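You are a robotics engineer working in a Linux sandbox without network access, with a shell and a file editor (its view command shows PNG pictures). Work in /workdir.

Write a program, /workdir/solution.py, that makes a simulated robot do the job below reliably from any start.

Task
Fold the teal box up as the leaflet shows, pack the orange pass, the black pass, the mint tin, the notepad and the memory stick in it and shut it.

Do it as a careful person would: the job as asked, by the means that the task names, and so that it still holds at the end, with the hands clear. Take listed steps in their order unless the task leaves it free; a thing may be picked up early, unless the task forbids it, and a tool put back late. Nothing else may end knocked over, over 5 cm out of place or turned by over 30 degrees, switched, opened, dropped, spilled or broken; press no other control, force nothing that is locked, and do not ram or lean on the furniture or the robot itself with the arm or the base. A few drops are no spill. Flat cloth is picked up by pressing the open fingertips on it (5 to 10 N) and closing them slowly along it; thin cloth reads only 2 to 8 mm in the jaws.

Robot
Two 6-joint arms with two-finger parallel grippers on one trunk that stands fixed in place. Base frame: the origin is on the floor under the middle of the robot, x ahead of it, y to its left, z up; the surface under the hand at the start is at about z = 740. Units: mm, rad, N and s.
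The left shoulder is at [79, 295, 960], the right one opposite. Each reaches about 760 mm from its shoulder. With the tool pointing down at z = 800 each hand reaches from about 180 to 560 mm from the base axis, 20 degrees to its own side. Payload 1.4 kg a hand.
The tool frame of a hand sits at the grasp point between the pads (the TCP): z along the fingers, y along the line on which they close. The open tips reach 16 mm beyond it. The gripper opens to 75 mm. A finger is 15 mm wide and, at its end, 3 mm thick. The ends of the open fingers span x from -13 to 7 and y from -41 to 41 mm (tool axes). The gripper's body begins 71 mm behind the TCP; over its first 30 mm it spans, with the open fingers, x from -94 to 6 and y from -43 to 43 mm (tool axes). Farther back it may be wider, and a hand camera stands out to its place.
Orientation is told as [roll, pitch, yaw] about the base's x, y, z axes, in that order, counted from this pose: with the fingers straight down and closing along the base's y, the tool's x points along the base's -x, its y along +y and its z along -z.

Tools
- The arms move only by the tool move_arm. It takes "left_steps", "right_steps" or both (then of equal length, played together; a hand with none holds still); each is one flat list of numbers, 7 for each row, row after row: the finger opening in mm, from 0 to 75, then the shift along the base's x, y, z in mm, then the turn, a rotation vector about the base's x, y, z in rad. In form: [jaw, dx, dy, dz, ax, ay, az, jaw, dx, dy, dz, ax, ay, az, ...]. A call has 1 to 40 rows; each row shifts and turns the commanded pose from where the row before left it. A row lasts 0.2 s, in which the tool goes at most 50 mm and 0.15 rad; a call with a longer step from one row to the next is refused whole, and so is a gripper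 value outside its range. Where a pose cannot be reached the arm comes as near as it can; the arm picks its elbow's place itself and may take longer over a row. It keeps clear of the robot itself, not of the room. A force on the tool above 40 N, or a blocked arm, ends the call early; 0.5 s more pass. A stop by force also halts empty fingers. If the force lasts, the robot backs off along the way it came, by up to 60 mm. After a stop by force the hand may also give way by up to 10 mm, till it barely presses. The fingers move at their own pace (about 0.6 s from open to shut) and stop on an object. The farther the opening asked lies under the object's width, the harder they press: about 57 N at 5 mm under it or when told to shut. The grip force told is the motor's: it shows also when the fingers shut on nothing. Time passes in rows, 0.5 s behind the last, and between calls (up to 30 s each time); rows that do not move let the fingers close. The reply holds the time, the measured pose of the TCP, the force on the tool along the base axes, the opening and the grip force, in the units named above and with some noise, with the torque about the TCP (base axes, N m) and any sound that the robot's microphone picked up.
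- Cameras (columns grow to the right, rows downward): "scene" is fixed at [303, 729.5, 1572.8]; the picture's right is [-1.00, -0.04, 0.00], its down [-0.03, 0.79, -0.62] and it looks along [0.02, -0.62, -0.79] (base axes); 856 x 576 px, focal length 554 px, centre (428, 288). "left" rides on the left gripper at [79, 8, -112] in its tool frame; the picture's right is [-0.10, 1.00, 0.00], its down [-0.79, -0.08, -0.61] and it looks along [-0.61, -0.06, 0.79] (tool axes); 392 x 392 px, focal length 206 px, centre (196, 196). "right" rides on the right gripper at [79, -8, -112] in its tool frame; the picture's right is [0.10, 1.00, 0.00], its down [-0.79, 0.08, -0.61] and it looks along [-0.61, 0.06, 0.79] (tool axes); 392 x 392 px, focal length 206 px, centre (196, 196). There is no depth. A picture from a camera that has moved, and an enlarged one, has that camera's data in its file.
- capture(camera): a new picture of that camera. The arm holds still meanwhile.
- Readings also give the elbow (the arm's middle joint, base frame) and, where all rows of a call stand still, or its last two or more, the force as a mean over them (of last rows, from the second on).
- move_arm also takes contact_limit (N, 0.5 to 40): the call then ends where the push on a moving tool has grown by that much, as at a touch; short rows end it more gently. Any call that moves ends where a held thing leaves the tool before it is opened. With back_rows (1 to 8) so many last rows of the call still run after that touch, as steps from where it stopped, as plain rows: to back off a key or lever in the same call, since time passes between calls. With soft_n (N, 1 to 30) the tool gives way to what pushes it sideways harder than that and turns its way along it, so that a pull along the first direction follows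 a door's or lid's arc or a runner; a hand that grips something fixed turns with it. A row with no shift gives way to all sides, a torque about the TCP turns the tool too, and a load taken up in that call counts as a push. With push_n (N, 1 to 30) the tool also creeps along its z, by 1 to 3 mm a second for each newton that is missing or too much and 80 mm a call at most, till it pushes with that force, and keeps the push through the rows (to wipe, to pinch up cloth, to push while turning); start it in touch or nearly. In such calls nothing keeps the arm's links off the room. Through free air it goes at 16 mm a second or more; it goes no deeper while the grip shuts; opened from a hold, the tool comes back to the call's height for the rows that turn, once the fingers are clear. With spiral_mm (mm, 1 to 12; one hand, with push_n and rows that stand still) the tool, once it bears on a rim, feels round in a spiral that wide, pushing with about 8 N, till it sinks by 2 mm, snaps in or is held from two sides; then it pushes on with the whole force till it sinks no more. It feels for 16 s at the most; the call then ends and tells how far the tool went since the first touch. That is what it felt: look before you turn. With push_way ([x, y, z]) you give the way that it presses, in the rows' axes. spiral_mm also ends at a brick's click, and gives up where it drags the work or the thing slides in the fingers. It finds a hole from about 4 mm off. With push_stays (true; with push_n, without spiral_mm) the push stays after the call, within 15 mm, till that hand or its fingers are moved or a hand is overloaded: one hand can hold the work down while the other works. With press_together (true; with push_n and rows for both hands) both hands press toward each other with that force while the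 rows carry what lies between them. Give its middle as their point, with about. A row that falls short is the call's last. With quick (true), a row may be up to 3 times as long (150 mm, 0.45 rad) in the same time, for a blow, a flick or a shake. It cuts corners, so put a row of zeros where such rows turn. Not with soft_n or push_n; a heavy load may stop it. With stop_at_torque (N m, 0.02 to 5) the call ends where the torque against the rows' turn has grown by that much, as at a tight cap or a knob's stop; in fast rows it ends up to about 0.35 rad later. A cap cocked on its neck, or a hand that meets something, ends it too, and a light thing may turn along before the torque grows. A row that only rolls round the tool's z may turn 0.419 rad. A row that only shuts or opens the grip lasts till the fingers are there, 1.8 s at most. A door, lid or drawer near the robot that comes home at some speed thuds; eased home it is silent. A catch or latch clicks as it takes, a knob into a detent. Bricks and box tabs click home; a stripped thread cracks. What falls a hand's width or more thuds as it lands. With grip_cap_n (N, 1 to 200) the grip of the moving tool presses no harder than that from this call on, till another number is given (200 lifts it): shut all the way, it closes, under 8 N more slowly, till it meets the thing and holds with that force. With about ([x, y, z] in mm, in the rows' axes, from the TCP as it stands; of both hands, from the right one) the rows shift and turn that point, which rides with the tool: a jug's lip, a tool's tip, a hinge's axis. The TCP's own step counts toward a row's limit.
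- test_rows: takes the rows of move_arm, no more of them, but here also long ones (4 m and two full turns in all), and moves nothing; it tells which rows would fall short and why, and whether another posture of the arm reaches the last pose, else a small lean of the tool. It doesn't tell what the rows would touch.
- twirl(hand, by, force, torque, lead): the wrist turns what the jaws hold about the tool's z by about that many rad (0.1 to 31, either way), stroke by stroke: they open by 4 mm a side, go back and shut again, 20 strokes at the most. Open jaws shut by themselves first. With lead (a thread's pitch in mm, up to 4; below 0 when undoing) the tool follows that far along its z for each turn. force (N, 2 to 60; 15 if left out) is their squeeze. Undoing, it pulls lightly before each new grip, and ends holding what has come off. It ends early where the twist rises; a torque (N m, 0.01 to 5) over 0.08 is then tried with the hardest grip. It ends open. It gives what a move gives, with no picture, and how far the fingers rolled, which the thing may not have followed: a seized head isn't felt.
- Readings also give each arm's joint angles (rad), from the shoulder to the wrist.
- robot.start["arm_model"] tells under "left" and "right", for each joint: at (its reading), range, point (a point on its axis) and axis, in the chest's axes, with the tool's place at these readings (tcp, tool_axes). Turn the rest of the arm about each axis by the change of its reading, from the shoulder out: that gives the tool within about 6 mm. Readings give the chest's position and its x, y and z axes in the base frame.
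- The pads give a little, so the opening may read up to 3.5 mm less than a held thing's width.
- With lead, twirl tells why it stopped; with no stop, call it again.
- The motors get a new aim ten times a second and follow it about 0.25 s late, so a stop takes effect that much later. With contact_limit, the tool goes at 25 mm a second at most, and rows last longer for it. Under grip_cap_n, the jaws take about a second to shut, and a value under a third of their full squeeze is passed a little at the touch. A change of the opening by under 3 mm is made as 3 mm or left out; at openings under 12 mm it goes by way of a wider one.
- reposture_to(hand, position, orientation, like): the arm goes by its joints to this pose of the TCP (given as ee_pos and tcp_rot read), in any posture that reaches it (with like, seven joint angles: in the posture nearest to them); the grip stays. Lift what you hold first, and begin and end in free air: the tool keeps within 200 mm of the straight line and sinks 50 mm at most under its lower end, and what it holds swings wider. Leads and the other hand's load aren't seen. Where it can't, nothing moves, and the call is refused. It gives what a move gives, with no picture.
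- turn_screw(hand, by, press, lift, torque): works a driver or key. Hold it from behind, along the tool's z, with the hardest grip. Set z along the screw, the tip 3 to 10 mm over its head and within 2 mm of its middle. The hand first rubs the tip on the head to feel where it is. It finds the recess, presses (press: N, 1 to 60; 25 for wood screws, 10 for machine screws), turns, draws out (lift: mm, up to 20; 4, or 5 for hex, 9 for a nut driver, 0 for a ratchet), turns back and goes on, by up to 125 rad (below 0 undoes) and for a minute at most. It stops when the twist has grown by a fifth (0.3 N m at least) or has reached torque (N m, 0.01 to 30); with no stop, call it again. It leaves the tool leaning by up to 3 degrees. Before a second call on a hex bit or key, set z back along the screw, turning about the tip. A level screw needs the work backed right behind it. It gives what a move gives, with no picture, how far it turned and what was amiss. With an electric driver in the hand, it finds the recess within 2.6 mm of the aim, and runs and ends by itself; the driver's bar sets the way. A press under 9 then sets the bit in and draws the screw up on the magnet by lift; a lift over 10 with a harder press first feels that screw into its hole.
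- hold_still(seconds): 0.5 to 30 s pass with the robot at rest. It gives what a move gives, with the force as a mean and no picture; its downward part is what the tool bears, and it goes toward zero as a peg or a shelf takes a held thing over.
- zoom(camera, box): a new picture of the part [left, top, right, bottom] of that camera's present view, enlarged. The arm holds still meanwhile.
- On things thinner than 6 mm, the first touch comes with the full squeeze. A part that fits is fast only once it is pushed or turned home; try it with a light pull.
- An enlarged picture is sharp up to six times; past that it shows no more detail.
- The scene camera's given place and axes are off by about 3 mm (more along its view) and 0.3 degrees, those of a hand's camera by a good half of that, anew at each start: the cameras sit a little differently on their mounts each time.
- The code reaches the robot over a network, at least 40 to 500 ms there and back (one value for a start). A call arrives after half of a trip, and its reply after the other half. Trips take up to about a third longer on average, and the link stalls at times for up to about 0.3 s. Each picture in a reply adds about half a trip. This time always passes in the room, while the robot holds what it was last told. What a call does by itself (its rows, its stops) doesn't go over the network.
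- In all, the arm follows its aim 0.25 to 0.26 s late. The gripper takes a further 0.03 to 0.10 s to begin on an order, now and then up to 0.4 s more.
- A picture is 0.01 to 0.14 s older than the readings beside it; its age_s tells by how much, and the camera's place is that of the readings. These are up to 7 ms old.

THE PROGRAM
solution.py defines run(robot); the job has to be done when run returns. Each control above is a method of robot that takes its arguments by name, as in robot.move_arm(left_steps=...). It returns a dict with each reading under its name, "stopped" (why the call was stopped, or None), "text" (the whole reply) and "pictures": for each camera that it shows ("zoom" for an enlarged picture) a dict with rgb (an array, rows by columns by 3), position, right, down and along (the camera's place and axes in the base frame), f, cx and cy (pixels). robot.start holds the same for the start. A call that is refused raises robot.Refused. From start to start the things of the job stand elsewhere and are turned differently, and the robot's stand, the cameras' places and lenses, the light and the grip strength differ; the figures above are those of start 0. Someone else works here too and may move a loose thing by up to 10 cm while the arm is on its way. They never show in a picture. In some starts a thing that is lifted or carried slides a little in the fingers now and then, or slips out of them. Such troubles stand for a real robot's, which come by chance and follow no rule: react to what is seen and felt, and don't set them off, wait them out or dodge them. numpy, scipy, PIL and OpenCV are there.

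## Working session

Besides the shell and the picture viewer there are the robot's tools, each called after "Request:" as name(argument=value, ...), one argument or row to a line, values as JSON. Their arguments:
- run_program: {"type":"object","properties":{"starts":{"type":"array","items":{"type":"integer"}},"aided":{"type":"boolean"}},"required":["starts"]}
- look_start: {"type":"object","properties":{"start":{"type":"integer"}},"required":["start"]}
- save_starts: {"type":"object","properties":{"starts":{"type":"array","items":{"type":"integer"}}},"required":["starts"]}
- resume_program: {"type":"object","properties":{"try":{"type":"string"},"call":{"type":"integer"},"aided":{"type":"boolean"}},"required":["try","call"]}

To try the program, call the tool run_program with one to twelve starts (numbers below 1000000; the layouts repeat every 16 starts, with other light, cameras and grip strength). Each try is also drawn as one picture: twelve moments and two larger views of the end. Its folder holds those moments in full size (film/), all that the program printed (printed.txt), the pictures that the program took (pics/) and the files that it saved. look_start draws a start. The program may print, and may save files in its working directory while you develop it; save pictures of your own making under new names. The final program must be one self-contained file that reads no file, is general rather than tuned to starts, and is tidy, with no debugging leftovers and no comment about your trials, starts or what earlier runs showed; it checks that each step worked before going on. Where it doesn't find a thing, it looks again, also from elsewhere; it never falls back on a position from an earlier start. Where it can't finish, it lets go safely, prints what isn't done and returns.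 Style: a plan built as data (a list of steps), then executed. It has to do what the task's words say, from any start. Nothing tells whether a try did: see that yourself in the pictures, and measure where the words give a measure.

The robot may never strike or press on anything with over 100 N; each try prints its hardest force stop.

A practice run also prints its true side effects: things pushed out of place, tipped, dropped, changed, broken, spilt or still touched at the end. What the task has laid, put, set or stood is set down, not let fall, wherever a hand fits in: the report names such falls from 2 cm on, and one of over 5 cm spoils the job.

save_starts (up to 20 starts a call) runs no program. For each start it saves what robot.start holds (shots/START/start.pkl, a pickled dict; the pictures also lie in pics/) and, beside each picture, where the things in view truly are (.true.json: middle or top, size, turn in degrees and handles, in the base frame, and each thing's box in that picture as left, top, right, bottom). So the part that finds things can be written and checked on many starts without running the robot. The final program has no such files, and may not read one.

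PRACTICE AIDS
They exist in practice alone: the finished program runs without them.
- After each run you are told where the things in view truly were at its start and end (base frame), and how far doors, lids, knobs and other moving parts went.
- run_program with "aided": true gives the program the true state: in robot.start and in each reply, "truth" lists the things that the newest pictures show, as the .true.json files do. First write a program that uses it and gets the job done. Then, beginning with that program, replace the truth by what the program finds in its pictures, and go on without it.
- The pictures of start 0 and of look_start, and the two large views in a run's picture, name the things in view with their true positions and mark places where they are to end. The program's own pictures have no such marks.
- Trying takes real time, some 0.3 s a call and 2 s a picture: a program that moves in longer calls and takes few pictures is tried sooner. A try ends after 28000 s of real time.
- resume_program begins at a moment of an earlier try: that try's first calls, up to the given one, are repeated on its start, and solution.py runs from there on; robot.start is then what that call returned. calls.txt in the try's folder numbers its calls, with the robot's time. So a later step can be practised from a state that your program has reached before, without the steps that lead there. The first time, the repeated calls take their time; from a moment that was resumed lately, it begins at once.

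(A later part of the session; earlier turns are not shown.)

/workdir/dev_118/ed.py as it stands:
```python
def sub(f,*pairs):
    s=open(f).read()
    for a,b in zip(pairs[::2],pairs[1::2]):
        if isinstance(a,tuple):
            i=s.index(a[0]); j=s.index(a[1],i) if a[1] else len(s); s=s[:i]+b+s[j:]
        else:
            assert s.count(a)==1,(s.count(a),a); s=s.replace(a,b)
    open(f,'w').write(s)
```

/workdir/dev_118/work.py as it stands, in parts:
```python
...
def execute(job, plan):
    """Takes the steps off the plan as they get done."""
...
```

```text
truly, parts that move: teal box front wall turns from 90 (shut) to 0 (open) degrees: -0 at the start, -0 to -0 on the way, -0 at the end; teal box wall top turns from 90 (shut) to 0 (open) degrees: -0 at the start, -0 to -0 on the way, -0 at the end; teal box inner wall turns from 90 (shut) to 0 (open) degrees: -0 at the start, -0 to -0 on the way, -0 at the end; teal box left side turns from 90 (shut) to 0 (open) degrees: 0 at the start, 0 to 0 on the way, 0 at the end; teal box left front ear turns from 90 (shut) to 0 (open) degrees: -0 at the start, -0 to -0 on the way, -0 at the end; teal box right side turns from 90 (shut) to 0 (open) degrees: 0 at the start, 0 to 0 on the way, 0 at the end; teal box right front ear turns from 90 (shut) to 0 (open) degrees: -0 at the start, -0 to -0 on the way, -0 at the end; teal box back wall turns from 90 (shut) to 0 (open) degrees: -0 at the start, -0 to -0 on the way, -0 at the end
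Not done: Fetch orange pass, Fetch black pass, Fetch mint tin, Fetch notepad, Fetch memory stick, Fold right side, Push right side, Fold left side, Push left side, Push left front ear, Push left back ear, Push right front ear, Push right back ear, Fold wall top, Push left front ear, Push left back ear, Push right front ear, Push right back ear, RaiseFront front wall, RollIn front wall, Fold right lid wing, Fold left lid wing, Fold lid flap, Fold right lid wing, Fold left lid wing, RaiseBack back wall, StandBack back wall, Pack orange pass, Pack black pass, Pack mint tin, Pack notepad, Pack memory stick, Pack orange pass, Pack black pass, Pack mint tin, Pack notepad, Pack memory stick, Shut lid, SetBack box, Shut lid; 'Fetch' object has no attribute 'slack'.

start 268: the program ran to its end; ended at 93 s after 64 calls; force stops 0; side effects: none; picture: runs/119_start268/film.png
truly, at the start (base frame, mm): teal box middle [425.0, -112.0, 741.0], turned -9.0 degrees; orange pass middle [271.0, -417.0, 748.0], turned 86.0 degrees; teal box inside top [425.0, -110.0, 743.0], turned -9.0 degrees; black pass middle [406.0, -477.0, 748.0], turned 1.0 degrees; mint tin middle [298.0, 270.0, 749.0], turned -152.0 degrees; notepad middle [304.0, 451.0, 749.0], turned 174.0 degrees; memory stick middle [446.0, 350.0, 749.0], turned 137.0 degrees; teal box front wall middle [407.0, -229.0, 741.0], turned to -0.0 degrees (shut 90.0, open 0.0); teal box left front ear middle [275.0, -208.0, 741.0], turned to -0.0 degrees (shut 90.0, open 0.0); teal box left side middle [293.0, -92.0, 741.0], turned to 0.0 degrees (shut 90.0, open 0.0); teal box wall top middle [402.0, -258.0, 741.0], turned to -0.0 degrees (shut 90.0, open 0.0); teal box inner wall middle [398.0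, -287.0, 741.0], turned to -0.0 degrees (shut 90.0, open 0.0); teal box left lid wing middle [339.0, 139.0, 741.0], turned to 0.0 degrees (shut 90.0, open 0.0); teal box back wall middle [443.0, 5.0, 741.0], turned to -0.0 degrees (shut 90.0, open 0.0); teal box left back ear middle [311.0, 24.0, 741.0], turned to 0.0 degrees (shut 90.0, open 0.0); teal box right front ear middle [538.0, -248.0, 741.0], turned to -0.0 degrees (shut 90.0, open 0.0)
truly, at the end (base frame, mm): teal box middle [425.0, -112.0, 741.0], turned -9.0 degrees; orange pass middle [271.0, -417.0, 748.0], turned 86.0 degrees; teal box inside top [425.0, -110.0, 743.0], turned -9.0 degrees; black pass middle [406.0, -477.0, 748.0], turned 1.0 degrees; mint tin middle [298.0, 270.0, 749.0], turned -152.0 degrees; memory stick middle [446.0, 350.0, 749.0], turned 137.0 degrees; teal box lid flap middle [476.0, 224.0, 741.0], turned to 0.0 degrees (shut 90.0, open 0.0); teal box inner wall middle [398.0, -287.0, 741.0], turned to -0.0 degrees (shut 90.0, open 0.0); teal box wall top middle [402.0, -258.0, 741.0], turned to -0.0 degrees (shut 90.0, open 0.0); teal box lid middle [460.0, 117.0, 741.0], turned to 0.0 degrees (shut 90.0, open 0.0); teal box left lid wing middle [339.0, 139.0, 741.0], turned to 0.0 degrees (shut 90.0, open 0.0); teal box front wall middle [407.0, -229.0, 741.0], turned to -0.0 degrees (shut 90.0, open 0.0); teal box right front ear middle [538.0, -248.0, 741.0], turned to -0.0 degrees (shut 90.0, open 0.0); teal box right lid wing middle [582.0, 101.0, 741.0], turned to 0.0 degrees (shut 90.0, open 0.0); teal box left front ear middle [275.0, -208.0, 741.0], turned to -0.0 degrees (shut 90.0, open 0.0); teal box back wall middle [443.0, 5.0, 741.0], turned to -0.0 degrees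 (shut 90.0, open 0.0)
truly, parts that move: teal box front wall turns from 90 (shut) to 0 (open) degrees: -0 at the start, -0 to -0 on the way, -0 at the end; teal box left front ear turns from 90 (shut) to 0 (open) degrees: -0 at the start, -0 to -0 on the way, -0 at the end; teal box left side turns from 90 (shut) to 0 (open) degrees: 0 at the start, 0 to 0 on the way, 0 at the end; teal box wall top turns from 90 (shut) to 0 (open) degrees: -0 at the start, -0 to -0 on the way, -0 at the end; teal box inner wall turns from 90 (shut) to 0 (open) degrees: -0 at the start, -0 to -0 on the way, -0 at the end; teal box left lid wing turns from 90 (shut) to 0 (open) degrees: 0 at the start, 0 to 0 on the way, 0 at the end; teal box back wall turns from 90 (shut) to 0 (open) degrees: -0 at the start, -0 to -0 on the way, -0 at the end; teal box left back ear turns from 90 (shut) to 0 (open) degrees: 0 at the start, 0 to 0 on the way, 0 at the end
Not done: Fetch orange pass, Fetch black pass, Fetch mint tin, Fetch notepad, Fetch memory stick, Fold right side, Push right side, Fold left side, Push left side, Push left front ear, Push left back ear, Push right front ear, Push right back ear, Fold wall top, Push left front ear, Push left back ear, Push right front ear, Push right back ear, RaiseFront front wall, RollIn front wall, Fold right lid wing, Fold left lid wing, Fold lid flap, Fold right lid wing, Fold left lid wing, RaiseBack back wall, StandBack back wall, Pack orange pass, Pack black pass, Pack mint tin, Pack notepad, Pack memory stick, Pack orange pass, Pack black pass, Pack mint tin, Pack notepad, Pack memory stick, Shut lid, SetBack box, Shut lid; 'Fetch' object has no attribute 'slack'.

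start 269: the program ran to its end; ended at 93 s after 64 calls; force stops 0; side effects: none; picture: runs/119_start269/film.png
truly, at the start (base frame, mm): teal box middle [382.0, -137.0, 741.0], turned 31.0 degrees; orange pass middle [371.0, -456.0, 748.0], turned -34.0 degrees; teal box inside top [381.0, -136.0, 743.0], turned 31.0 degrees; black pass middle [572.0, -341.0, 748.0], turned 129.0 degrees; mint tin middle [492.0, 338.0, 749.0], turned -11.0 degrees; notepad middle [458.0, 226.0, 749.0], turned -91.0 degrees; memory stick middle [537.0, 448.0, 749.0], turned -5.0 degrees; green lanyard head middle [300.0, -789.0, 795.0], turned -90.0 degrees; teal box left front ear middle [328.0, -306.0, 741.0], turned to -0.0 degrees (shut 90.0, open 0.0); teal box inner wall middle [473.0, -289.0, 741.0], turned to -0.0 degrees (shut 90.0, open 0.0); teal box wall top middle [458.0, -264.0, 741.0], turned to -0.0 degrees (shut 90.0, open 0.0); long lanyard rest middle [291.0, -865.0, 765.0], turned -90.0 degrees; teal box front wall middle [443.0, -239.0, 741.0], turned to -0.0 degrees (shut 90.0, open 0.0); teal box left side middle [268.0, -205.0, 741.0], turned to 0.0 degrees (shut 90.0, open 0.0); teal box lid flap middle [208.0, 155.0, 741.0], turned to 0.0 degrees (shut 90.0, open 0.0); teal box right lid wing middle [368.0, 128.0, 741.0], turned to 0.0 degrees (shut 90.0, open 0.0)
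truly, at the end (base frame, mm): teal box middle [382.0, -137.0, 741.0], turned 31.0 degrees; orange pass middle [371.0, -456.0, 748.0], turned -34.0 degrees; teal box inside top [381.0, -136.0, 743.0], turned 31.0 degrees; black pass middle [572.0, -341.0, 748.0], turned 129.0 degrees; mint tin middle [492.0, 338.0, 749.0], turned -11.0 degrees; notepad middle [458.0, 226.0, 749.0], turned -91.0 degrees; memory stick middle [537.0, 448.0, 749.0], turned -5.0 degrees; teal box inner wall middle [473.0, -289.0, 741.0], turned to -0.0 degrees (shut 90.0, open 0.0); teal box wall top middle [458.0, -264.0, 741.0], turned to -0.0 degrees (shut 90.0, open 0.0); teal box front wall middle [443.0, -239.0, 741.0], turned to -0.0 degrees (shut 90.0, open 0.0); teal box right front ear middle [557.0, -170.0, 741.0], turned to -0.0 degrees (shut 90.0, open 0.0); teal box left front ear middle [328.0, -306.0, 741.0], turned to -0.0 degrees (shut 90.0, open 0.0); teal box right side middle [497.0, -69.0, 741.0], turned to 0.0 degrees (shut 90.0, open 0.0); teal box left side middle [268.0, -205.0, 741.0], turned to 0.0 degrees (shut 90.0, open 0.0); welcome box leaflet middle [675.0, 116.0, 873.0], turned -87.0 degrees; teal box right lid wing middle [368.0, 128.0, 741.0], turned to 0.0 degrees (shut 90.0, open 0.0)
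truly, parts that move: teal box left front ear turns from 90 (shut) to 0 (open) degrees: -0 at the start, -0 to -0 on the way, -0 at the end; teal box inner wall turns from 90 (shut) to 0 (open) degrees: -0 at the start, -0 to -0 on the way, -0 at the end; teal box wall top turns from 90 (shut) to 0 (open) degrees: -0 at the start, -0 to -0 on the way, -0 at the end; teal box front wall turns from 90 (shut) to 0 (open) degrees: -0 at the start, -0 to -0 on the way, -0 at the end; teal box left side turns from 90 (shut) to 0 (open) degrees: 0 at the start, 0 to 0 on the way, 0 at the end; teal box lid flap turns from 90 (shut) to 0 (open) degrees: 0 at the start, 0 to 0 on the way, 0 at the end; teal box right lid wing turns from 90 (shut) to 0 (open) degrees: 0 at the start, 0 to 0 on the way, 0 at the end; teal box left back ear turns from 90 (shut) to 0 (open) degrees: 0 at the start, 0 to 0 on the way, 0 at the end
Not done: Fetch orange pass, Fetch black pass, Fetch mint tin, Fetch notepad, Fetch memory stick, Fold right side, Push right side, Fold left side, Push left side, Push left front ear, Push left back ear, Push right front ear, Push right back ear, Fold wall top, Push left front ear, Push left back ear, Push right front ear, Push right back ear, RaiseFront front wall, RollIn front wall, Fold right lid wing, Fold left lid wing, Fold lid flap, Fold right lid wing, Fold left lid wing, RaiseBack back wall, StandBack back wall, Pack orange pass, Pack black pass, Pack mint tin, Pack notepad, Pack memory stick, Pack orange pass, Pack black pass, Pack mint tin, Pack notepad, Pack memory stick, Shut lid, SetBack box, Shut lid; 'Fetch' object has no attribute 'slack'.

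start 270: the program ran to its end; ended at 93 s after 65 calls; force stops 0; side effects: none; picture: runs/119_start270/film.png
truly, at the start (base frame, mm): teal box middle [454.0, 42.0, 741.0], turned -10.0 degrees; orange pass middle [347.0, -234.0, 748.0], turned 11.0 degrees; teal box inside top [454.0, 44.0, 743.0], turned -10.0 degrees; black pass middle [705.0, -250.0, 748.0], turned 34.0 degrees; mint tin middle [535.0, 450.0, 749.0], turned -5.0 degrees; notepad middle [545.0, 578.0, 749.0], turned 167.0 degrees; memory stick middle [340.0, 483.0, 749.0], turned -162.0 degrees; teal box left front ear middle [303.0, -51.0, 741.0], turned to -0.0 degrees (shut 90.0, open 0.0); teal box left side middle [323.0, 65.0, 741.0], turned to 0.0 degrees (shut 90.0, open 0.0); teal box left lid wing middle [374.0, 295.0, 741.0], turned to 0.0 degrees (shut 90.0, open 0.0); teal box left back ear middle [343.0, 181.0, 741.0], turned to 0.0 degrees (shut 90.0, open 0.0); teal box front wall middle [434.0, -74.0, 741.0], turned to -0.0 degrees (shut 90.0, open 0.0); teal box wall top middle [428.0, -104.0, 741.0], turned to -0.0 degrees (shut 90.0, open 0.0); teal box lid middle [494.0, 270.0, 741.0], turned to 0.0 degrees (shut 90.0, open 0.0); teal box inner wall middle [423.0, -133.0, 741.0], turned to -0.0 degrees (shut 90.0, open 0.0); teal box back wall middle [474.0, 159.0, 741.0], turned to -0.0 degrees (shut 90.0, open 0.0)
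truly, at the end (base frame, mm): teal box middle [454.0, 42.0, 741.0], turned -10.0 degrees; orange pass middle [347.0, -234.0, 748.0], turned 11.0 degrees; teal box inside top [454.0, 44.0, 743.0], turned -10.0 degrees; black pass middle [705.0, -250.0, 748.0], turned 34.0 degrees; mint tin middle [535.0, 450.0, 749.0], turned -5.0 degrees; notepad middle [545.0, 578.0, 749.0], turned 167.0 degrees; memory stick middle [340.0, 483.0, 749.0], turned -162.0 degrees; teal box right front ear middle [565.0, -96.0, 741.0], turned to -0.0 degrees (shut 90.0, open 0.0); teal box lid flap middle [513.0, 377.0, 741.0], turned to 0.0 degrees (shut 90.0, open 0.0); teal box left lid wing middle [374.0, 295.0, 741.0], turned to 0.0 degrees (shut 90.0, open 0.0); teal box lid middle [494.0, 270.0, 741.0], turned to 0.0 degrees (shut 90.0, open 0.0); teal box inner wall middle [423.0, -133.0, 741.0], turned to -0.0 degrees (shut 90.0, open 0.0); teal box wall top middle [428.0, -104.0, 741.0], turned to -0.0 degrees (shut 90.0, open 0.0); teal box right side middle [585.0, 19.0, 741.0], turned to 0.0 degrees (shut 90.0, open 0.0); teal box front wall middle [434.0, -74.0, 741.0], turned to -0.0 degrees (shut 90.0, open 0.0); teal box left back ear middle [343.0, 181.0, 741.0], turned to 0.0 degrees (shut 90.0, open 0.0)
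truly, parts that move: teal box left front ear turns from 90 (shut) to 0 (open) degrees: -0 at the start, -0 to -0 on the way, -0 at the end; teal box left side turns from 90 (shut) to 0 (open) degrees: 0 at the start, 0 to 0 on the way, 0 at the end; teal box left lid wing turns from 90 (shut) to 0 (open) degrees: 0 at the start, 0 to 0 on the way, 0 at the end; teal box left back ear turns from 90 (shut) to 0 (open) degrees: 0 at the start, 0 to 0 on the way, 0 at the end; teal box front wall turns from 90 (shut) to 0 (open) degrees: -0 at the start, -0 to -0 on the way, -0 at the end; teal box wall top turns from 90 (shut) to 0 (open) degrees: -0 at the start, -0 to -0 on the way, -0 at the end; teal box lid turns from 90 (shut) to 0 (open) degrees: 0 at the start, 0 to 0 on the way, 0 at the end; teal box inner wall turns from 90 (shut) to 0 (open) degrees: -0 at the start, -0 to -0 on the way, -0 at the end
Not done: Fetch orange pass, Fetch black pass, Fetch mint tin, Fetch notepad, Fetch memory stick, Fold right side, Push right side, Fold left side, Push left side, Push left front ear, Push left back ear, Push right front ear, Push right back ear, Fold wall top, Push left front ear, Push left back ear, Push right front ear, Push right back ear, RaiseFront front wall, RollIn front wall, Fold right lid wing, Fold left lid wing, Fold lid flap, Fold right lid wing, Fold left lid wing, RaiseBack back wall, StandBack back wall, Pack orange pass, Pack black pass, Pack mint tin, Pack notepad, Pack memory stick, Pack orange pass, Pack black pass, Pack mint tin, Pack notepad, Pack memory stick, Shut lid, SetBack box, Shut lid; 'Fetch' object has no attribute 'slack'.

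start 271: the program ran to its end; ended at 86 s after 65 calls; force stops 0; side effects: none; picture: runs/119_start271/film.png
truly, at the start (base frame, mm): teal box middle [404.0, -71.0, 741.0], turned -7.0 degrees; orange pass middle [318.0, -452.0, 748.0], turned -157.0 degrees; teal box inside top [404.0, -69.0, 743.0], turned -7.0 degrees; black pass middle [483.0, -365.0, 748.0], turned -114.0 degrees; mint tin middle [320.0, 340.0, 749.0], turned 106.0 degrees; notepad middle [356.0, 465.0, 749.0], turned 93.0 degrees; memory stick middle [400.0, 377.0, 749.0], turned -58.0 degrees; teal box left lid wing middle [312.0, 178.0, 741.0], turned to 0.0 degrees (shut 90.0, open 0.0); teal box lid middle [433.0, 159.0, 741.0], turned to 0.0 degrees (shut 90.0, open 0.0); teal box lid flap middle [448.0, 266.0, 741.0], turned to 0.0 degrees (shut 90.0, open 0.0); teal box left back ear middle [287.0, 63.0, 741.0], turned to 0.0 degrees (shut 90.0, open 0.0); teal box back wall middle [419.0, 47.0, 741.0], turned to -0.0 degrees (shut 90.0, open 0.0); teal box right lid wing middle [556.0, 146.0, 741.0], turned to 0.0 degrees (shut 90.0, open 0.0); teal box left side middle [271.0, -53.0, 741.0], turned to 0.0 degrees (shut 90.0, open 0.0); teal box right back ear middle [551.0, 29.0, 741.0], turned to 0.0 degrees (shut 90.0, open 0.0); teal box inner wall middle [381.0, -247.0, 741.0], turned to -0.0 degrees (shut 90.0, open 0.0)
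truly, at the end (base frame, mm): teal box middle [404.0, -71.0, 741.0], turned -7.0 degrees; orange pass middle [318.0, -452.0, 748.0], turned -157.0 degrees; teal box inside top [404.0, -69.0, 743.0], turned -7.0 degrees; black pass middle [483.0, -365.0, 748.0], turned -114.0 degrees; mint tin middle [320.0, 340.0, 749.0], turned 106.0 degrees; notepad middle [356.0, 465.0, 749.0], turned 93.0 degrees; memory stick middle [400.0, 377.0, 749.0], turned -58.0 degrees; teal box lid flap middle [448.0, 266.0, 741.0], turned to 0.0 degrees (shut 90.0, open 0.0); teal box right front ear middle [520.0, -204.0, 741.0], turned to -0.0 degrees (shut 90.0, open 0.0); teal box inner wall middle [381.0, -247.0, 741.0], turned to -0.0 degrees (shut 90.0, open 0.0); teal box wall top middle [384.0, -218.0, 741.0], turned to -0.0 degrees (shut 90.0, open 0.0); teal box front wall middle [388.0, -188.0, 741.0], turned to -0.0 degrees (shut 90.0, open 0.0); teal box lid middle [433.0, 159.0, 741.0], turned to 0.0 degrees (shut 90.0, open 0.0); teal box left lid wing middle [312.0, 178.0, 741.0], turned to 0.0 degrees (shut 90.0, open 0.0); teal box right lid wing middle [556.0, 146.0, 741.0], turned to 0.0 degrees (shut 90.0, open 0.0); teal box right side middle [536.0, -88.0, 741.0], turned to 0.0 degrees (shut 90.0, open 0.0)
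truly, parts that move: teal box left lid wing turns from 90 (shut) to 0 (open) degrees: 0 at the start, 0 to 0 on the way, 0 at the end; teal box lid turns from 90 (shut) to 0 (open) degrees: 0 at the start, 0 to 0 on the way, 0 at the end; teal box lid flap turns from 90 (shut) to 0 (open) degrees: 0 at the start, 0 to 0 on the way, 0 at the end; teal box left back ear turns from 90 (shut) to 0 (open) degrees: 0 at the start, 0 to 0 on the way, 0 at the end; teal box back wall turns from 90 (shut) to 0 (open) degrees: -0 at the start, -0 to -0 on the way, -0 at the end; teal box right lid wing turns from 90 (shut) to 0 (open) degrees: 0 at the start, 0 to 0 on the way, 0 at the end; teal box left side turns from 90 (shut) to 0 (open) degrees: 0 at the start, 0 to 0 on the way, 0 at the end; teal box right back ear turns from 90 (shut) to 0 (open) degrees: 0 at the start, 0 to 0 on the way, 0 at the end
Not done: Fetch orange pass, Fetch black pass, Fetch mint tin, Fetch notepad, Fetch memory stick, Fold right side, Push right side, Fold left side, Push left side, Push left front ear, Push left back ear, Push right front ear, Push right back ear, Fold wall top, Push left front ear, Push left back ear, Push right front ear, Push right back ear, RaiseFront front wall, RollIn front wall, Fold right lid wing, Fold left lid wing, Fold lid flap, Fold right lid wing, Fold left lid wing, RaiseBack back wall, StandBack back wall, Pack orange pass, Pack black pass, Pack mint tin, Pack notepad, Pack memory stick, Pack orange pass, Pack black pass, Pack mint tin, Pack notepad, Pack memory stick, Shut lid, SetBack box, Shut lid; 'Fetch' object has no attribute 'slack'.
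```

```bash
cd /workdir/dev; rm ../solution_119.py; grep -n "class Fetch" -B2 -A52 work.py
```

```text
541-
542-@dataclass
543:class Fetch:
544-    """A thing that lies at the end of the arms' reach is put nearer."""
545-    name: str
546-    ahead, tries, result = 0, 5, {}
547-
548-    def lack(self, room):
549-        return float(stretch(room.things[self.name]) > 535)
550-
551-    def do(self, job):
552-        job.eyes.inspect(self.name)
553-        job.bring(self.name)
554-        job.eyes.inspect(self.name)
555-
556-    def check(self, job, expected):
557-        job.eyes.see()
558-        job.eyes.inspect(self.name)
559-
560-
561-@dataclass
562-class Pack(Fetch):
563-    """A hand lays a thing on the box's floor, at a place and a yaw of the box's axes, clear of the lid's wings and flap."""
564-    place: tuple
565-    yaw: float
566-    tries = 8
567-
568-    def goals(self, frame):
569-        return [(frame @ pose((*self.place, CARD), rot(np.radians(self.yaw + half) * UP)), 0) for half in (0, 180)]
570-
571-    def ways(self, box, room):
572-        goals = self.goals(box.frame)
573-        return carries(box, self.name, goals[0][0], goals[:1], hands=[nearer(room.things[self.name][:3, 3])]), None
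574-
575-    def lack(self, room):
576-        u, v, _ = put(inv(room.box.frame), footprint(self.name, room.things[self.name])).T
577-        return max(np.abs(u).max() - 94, -76 - v.min(), v.max() - 88, self.name not in room.laid)
578-
579-    def do(self, job):
580-        def spare(frame):
581-            points = footprint(self.name, self.goals(frame)[0][0])
582-            return min([6] + [off_block(points, room.things[other], size).min() for other in room.laid - {self.name} for size in blocks(other)])
583-
584-        room = job.room
585-        job.eyes.inspect(self.name)
586-        frames = [room.box.frame @ pose((aside, 0, 0)) for aside in range(-6, 7, 2)]
587-        if not job.carry(self.name, self.goals(max(frames, key=lambda frame: spare(frame) - distance(frame, room.box.frame) / 3))):
588-            job.bring(self.name)
589-
590-
591-class Shut(Step):
592-    """One hand pushes the back wall up and the lid over; the other holds the front wall, then tucks the flap in behind it."""
593-    result = dict.fromkeys((*LID, "left back ear", "right back ear"), 91)
594-    ranges = {("back wall", "lid"): (0, 184), "back wall": (0, 92), "lid": (-10, 94)}
595-    names, tries = ("back wall", "lid"), 4
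```

```bash
cd /workdir/dev; python3 - <<'E'
from ed import sub
sub('work.py','    ahead, tries, result = 0, 5, {}','    ahead, tries, slack, result = 0, 5, 6, {}')
E
python3 final.py; cd /workdir; python3 - <<'E'
import solution as s, copy, types
for st in s.PLAN:
    for a in ('ahead','tries','slack','result','lack','do','check','name'): assert hasattr(st,a),(st,a)
plan=copy.deepcopy(s.PLAN)
for st in plan: st.lack=lambda room:0; st.check=lambda *a:0
job=types.SimpleNamespace(done=[],room=None,hands=types.SimpleNamespace(only=lambda:print('parked')))
s.execute(job,plan); print(len(job.done),[st.slack for st in job.done])
E
diff solution_116.py solution.py; rm -r dev_118; cp -r dev dev_120; cp solution.py solution_120.py
```

```text
undefined {'trouble'}
unused ['_', '__init__', 'run']
attrs only stored []
2357 lines; longest 171
parked
40 [6, 6, 6, 6, 6, 6, 6, 6, 6, 6, 6, 6, 6, 6, 6, 6, 6, 6, 6, 6, 6, 6, 6, 6, 6, 6, 6, 6, 6, 6, 6, 6, 6, 6, 6, 6, 6, 6, 60, 6]
1457,1458c1457,1458
< def presses(panel, spots, boxes, force, drag=0.0):
<     """Ways to press the closed fingers on spots of a flat panel while the box goes through some states."""
---
> def presses(panel, spots, boxes, force, drag=0.0, height=CARD):
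>     """Ways to press the closed fingers on spots of a level panel while the box goes through some states."""
1461c1461
<         upright = standing(CARD * UP, tool(yaw, *lean))
---
>         upright = standing(height * UP, tool(yaw, *lean))
1466c1466
<             strokes.append(Stroke(0, [panel], lean[0] / 400, (*spot, yaw, *lean), come=[points[0].hover()], press=points))
---
>             strokes.append(Stroke(0, [panel], lean[0] / 400, (*spot, yaw, *lean), come=[points[0].hover(height + 70)], press=points))
1858c1858
<     tries = 6
---
>     tries, slack = 6, 6
2148c2148
<     ahead, tries, result = 0, 5, {}
---
>     ahead, tries, slack, result = 0, 5, 6, {}
2263,2264c2263,2264
<     """One hand pushes the shut box by its near side till all of it stands on the table."""
<     result, ranges, tries = {}, Shut.ranges, 3
---
>     """One hand, pressed on the far half of the shut lid, draws the box on till all of it stands on the table."""
>     result, ranges, tries, slack = {}, Shut.ranges, 3, 60
2270,2283c2270,2272
<         facing, strokes = room.box.frame[0, 0], []
<         side = "left side" if facing > 0 else "right side"
<         inward = -box.creases[side][:3, 0]
<         shift = inward * min((self.lack(room) + 25) / abs(facing), 120)
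<         after = Box(pose(shift) @ box.frame, box.angles)
<         for how in grid((-120, -90, -60, -30, 30, 60, 90, 120), (-14, -4, 6, 16), (-15, 0, 15)):
<             yaw, lean, tilt = how
<             r = leaning(box.creases[side], yaw, -lean, tilt)
<             met = Point(touching(box, side, r, put(box.poses[side], (28, 0, 0)), -inward), FREE, 5, box)
<             first, last = met.clear(-15 * inward), met.clear(shift, 5)._replace(box=after)
<             back = last.clear(-15 * inward, 8)
<             strokes.append(Stroke(0, NAMES, (16 - lean + abs(tilt)) / 150, how, come=[first.hover(100), first],
<                                   push=[met, last], leave=[back, back.hover(100)]))
<         return Ways(strokes), None
---
>         away = room.box.frame[0, :3]
>         after = Box(box.frame @ pose(min(self.lack(room) + 30, 120) * away), box.angles)
>         return presses("lid", [reach * away[:2] for reach in (40, 60)], [box, after], 9, 5, LENGTH["back wall"]), None
2287c2276,2278
<         job.hands.follow(work.hand, work.come + work.push + work.leave)
---
>         start, end = work.press
>         job.hands.follow(work.hand, work.come + start.landing() + [end, end._replace(push=start.push)])
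>         job.hands.follow(work.hand, end.lifting() + [end.hover(120)])
2362c2353
<         if step.lack(job.room) > 6:
---
>         if step.lack(job.room) > step.slack:
```

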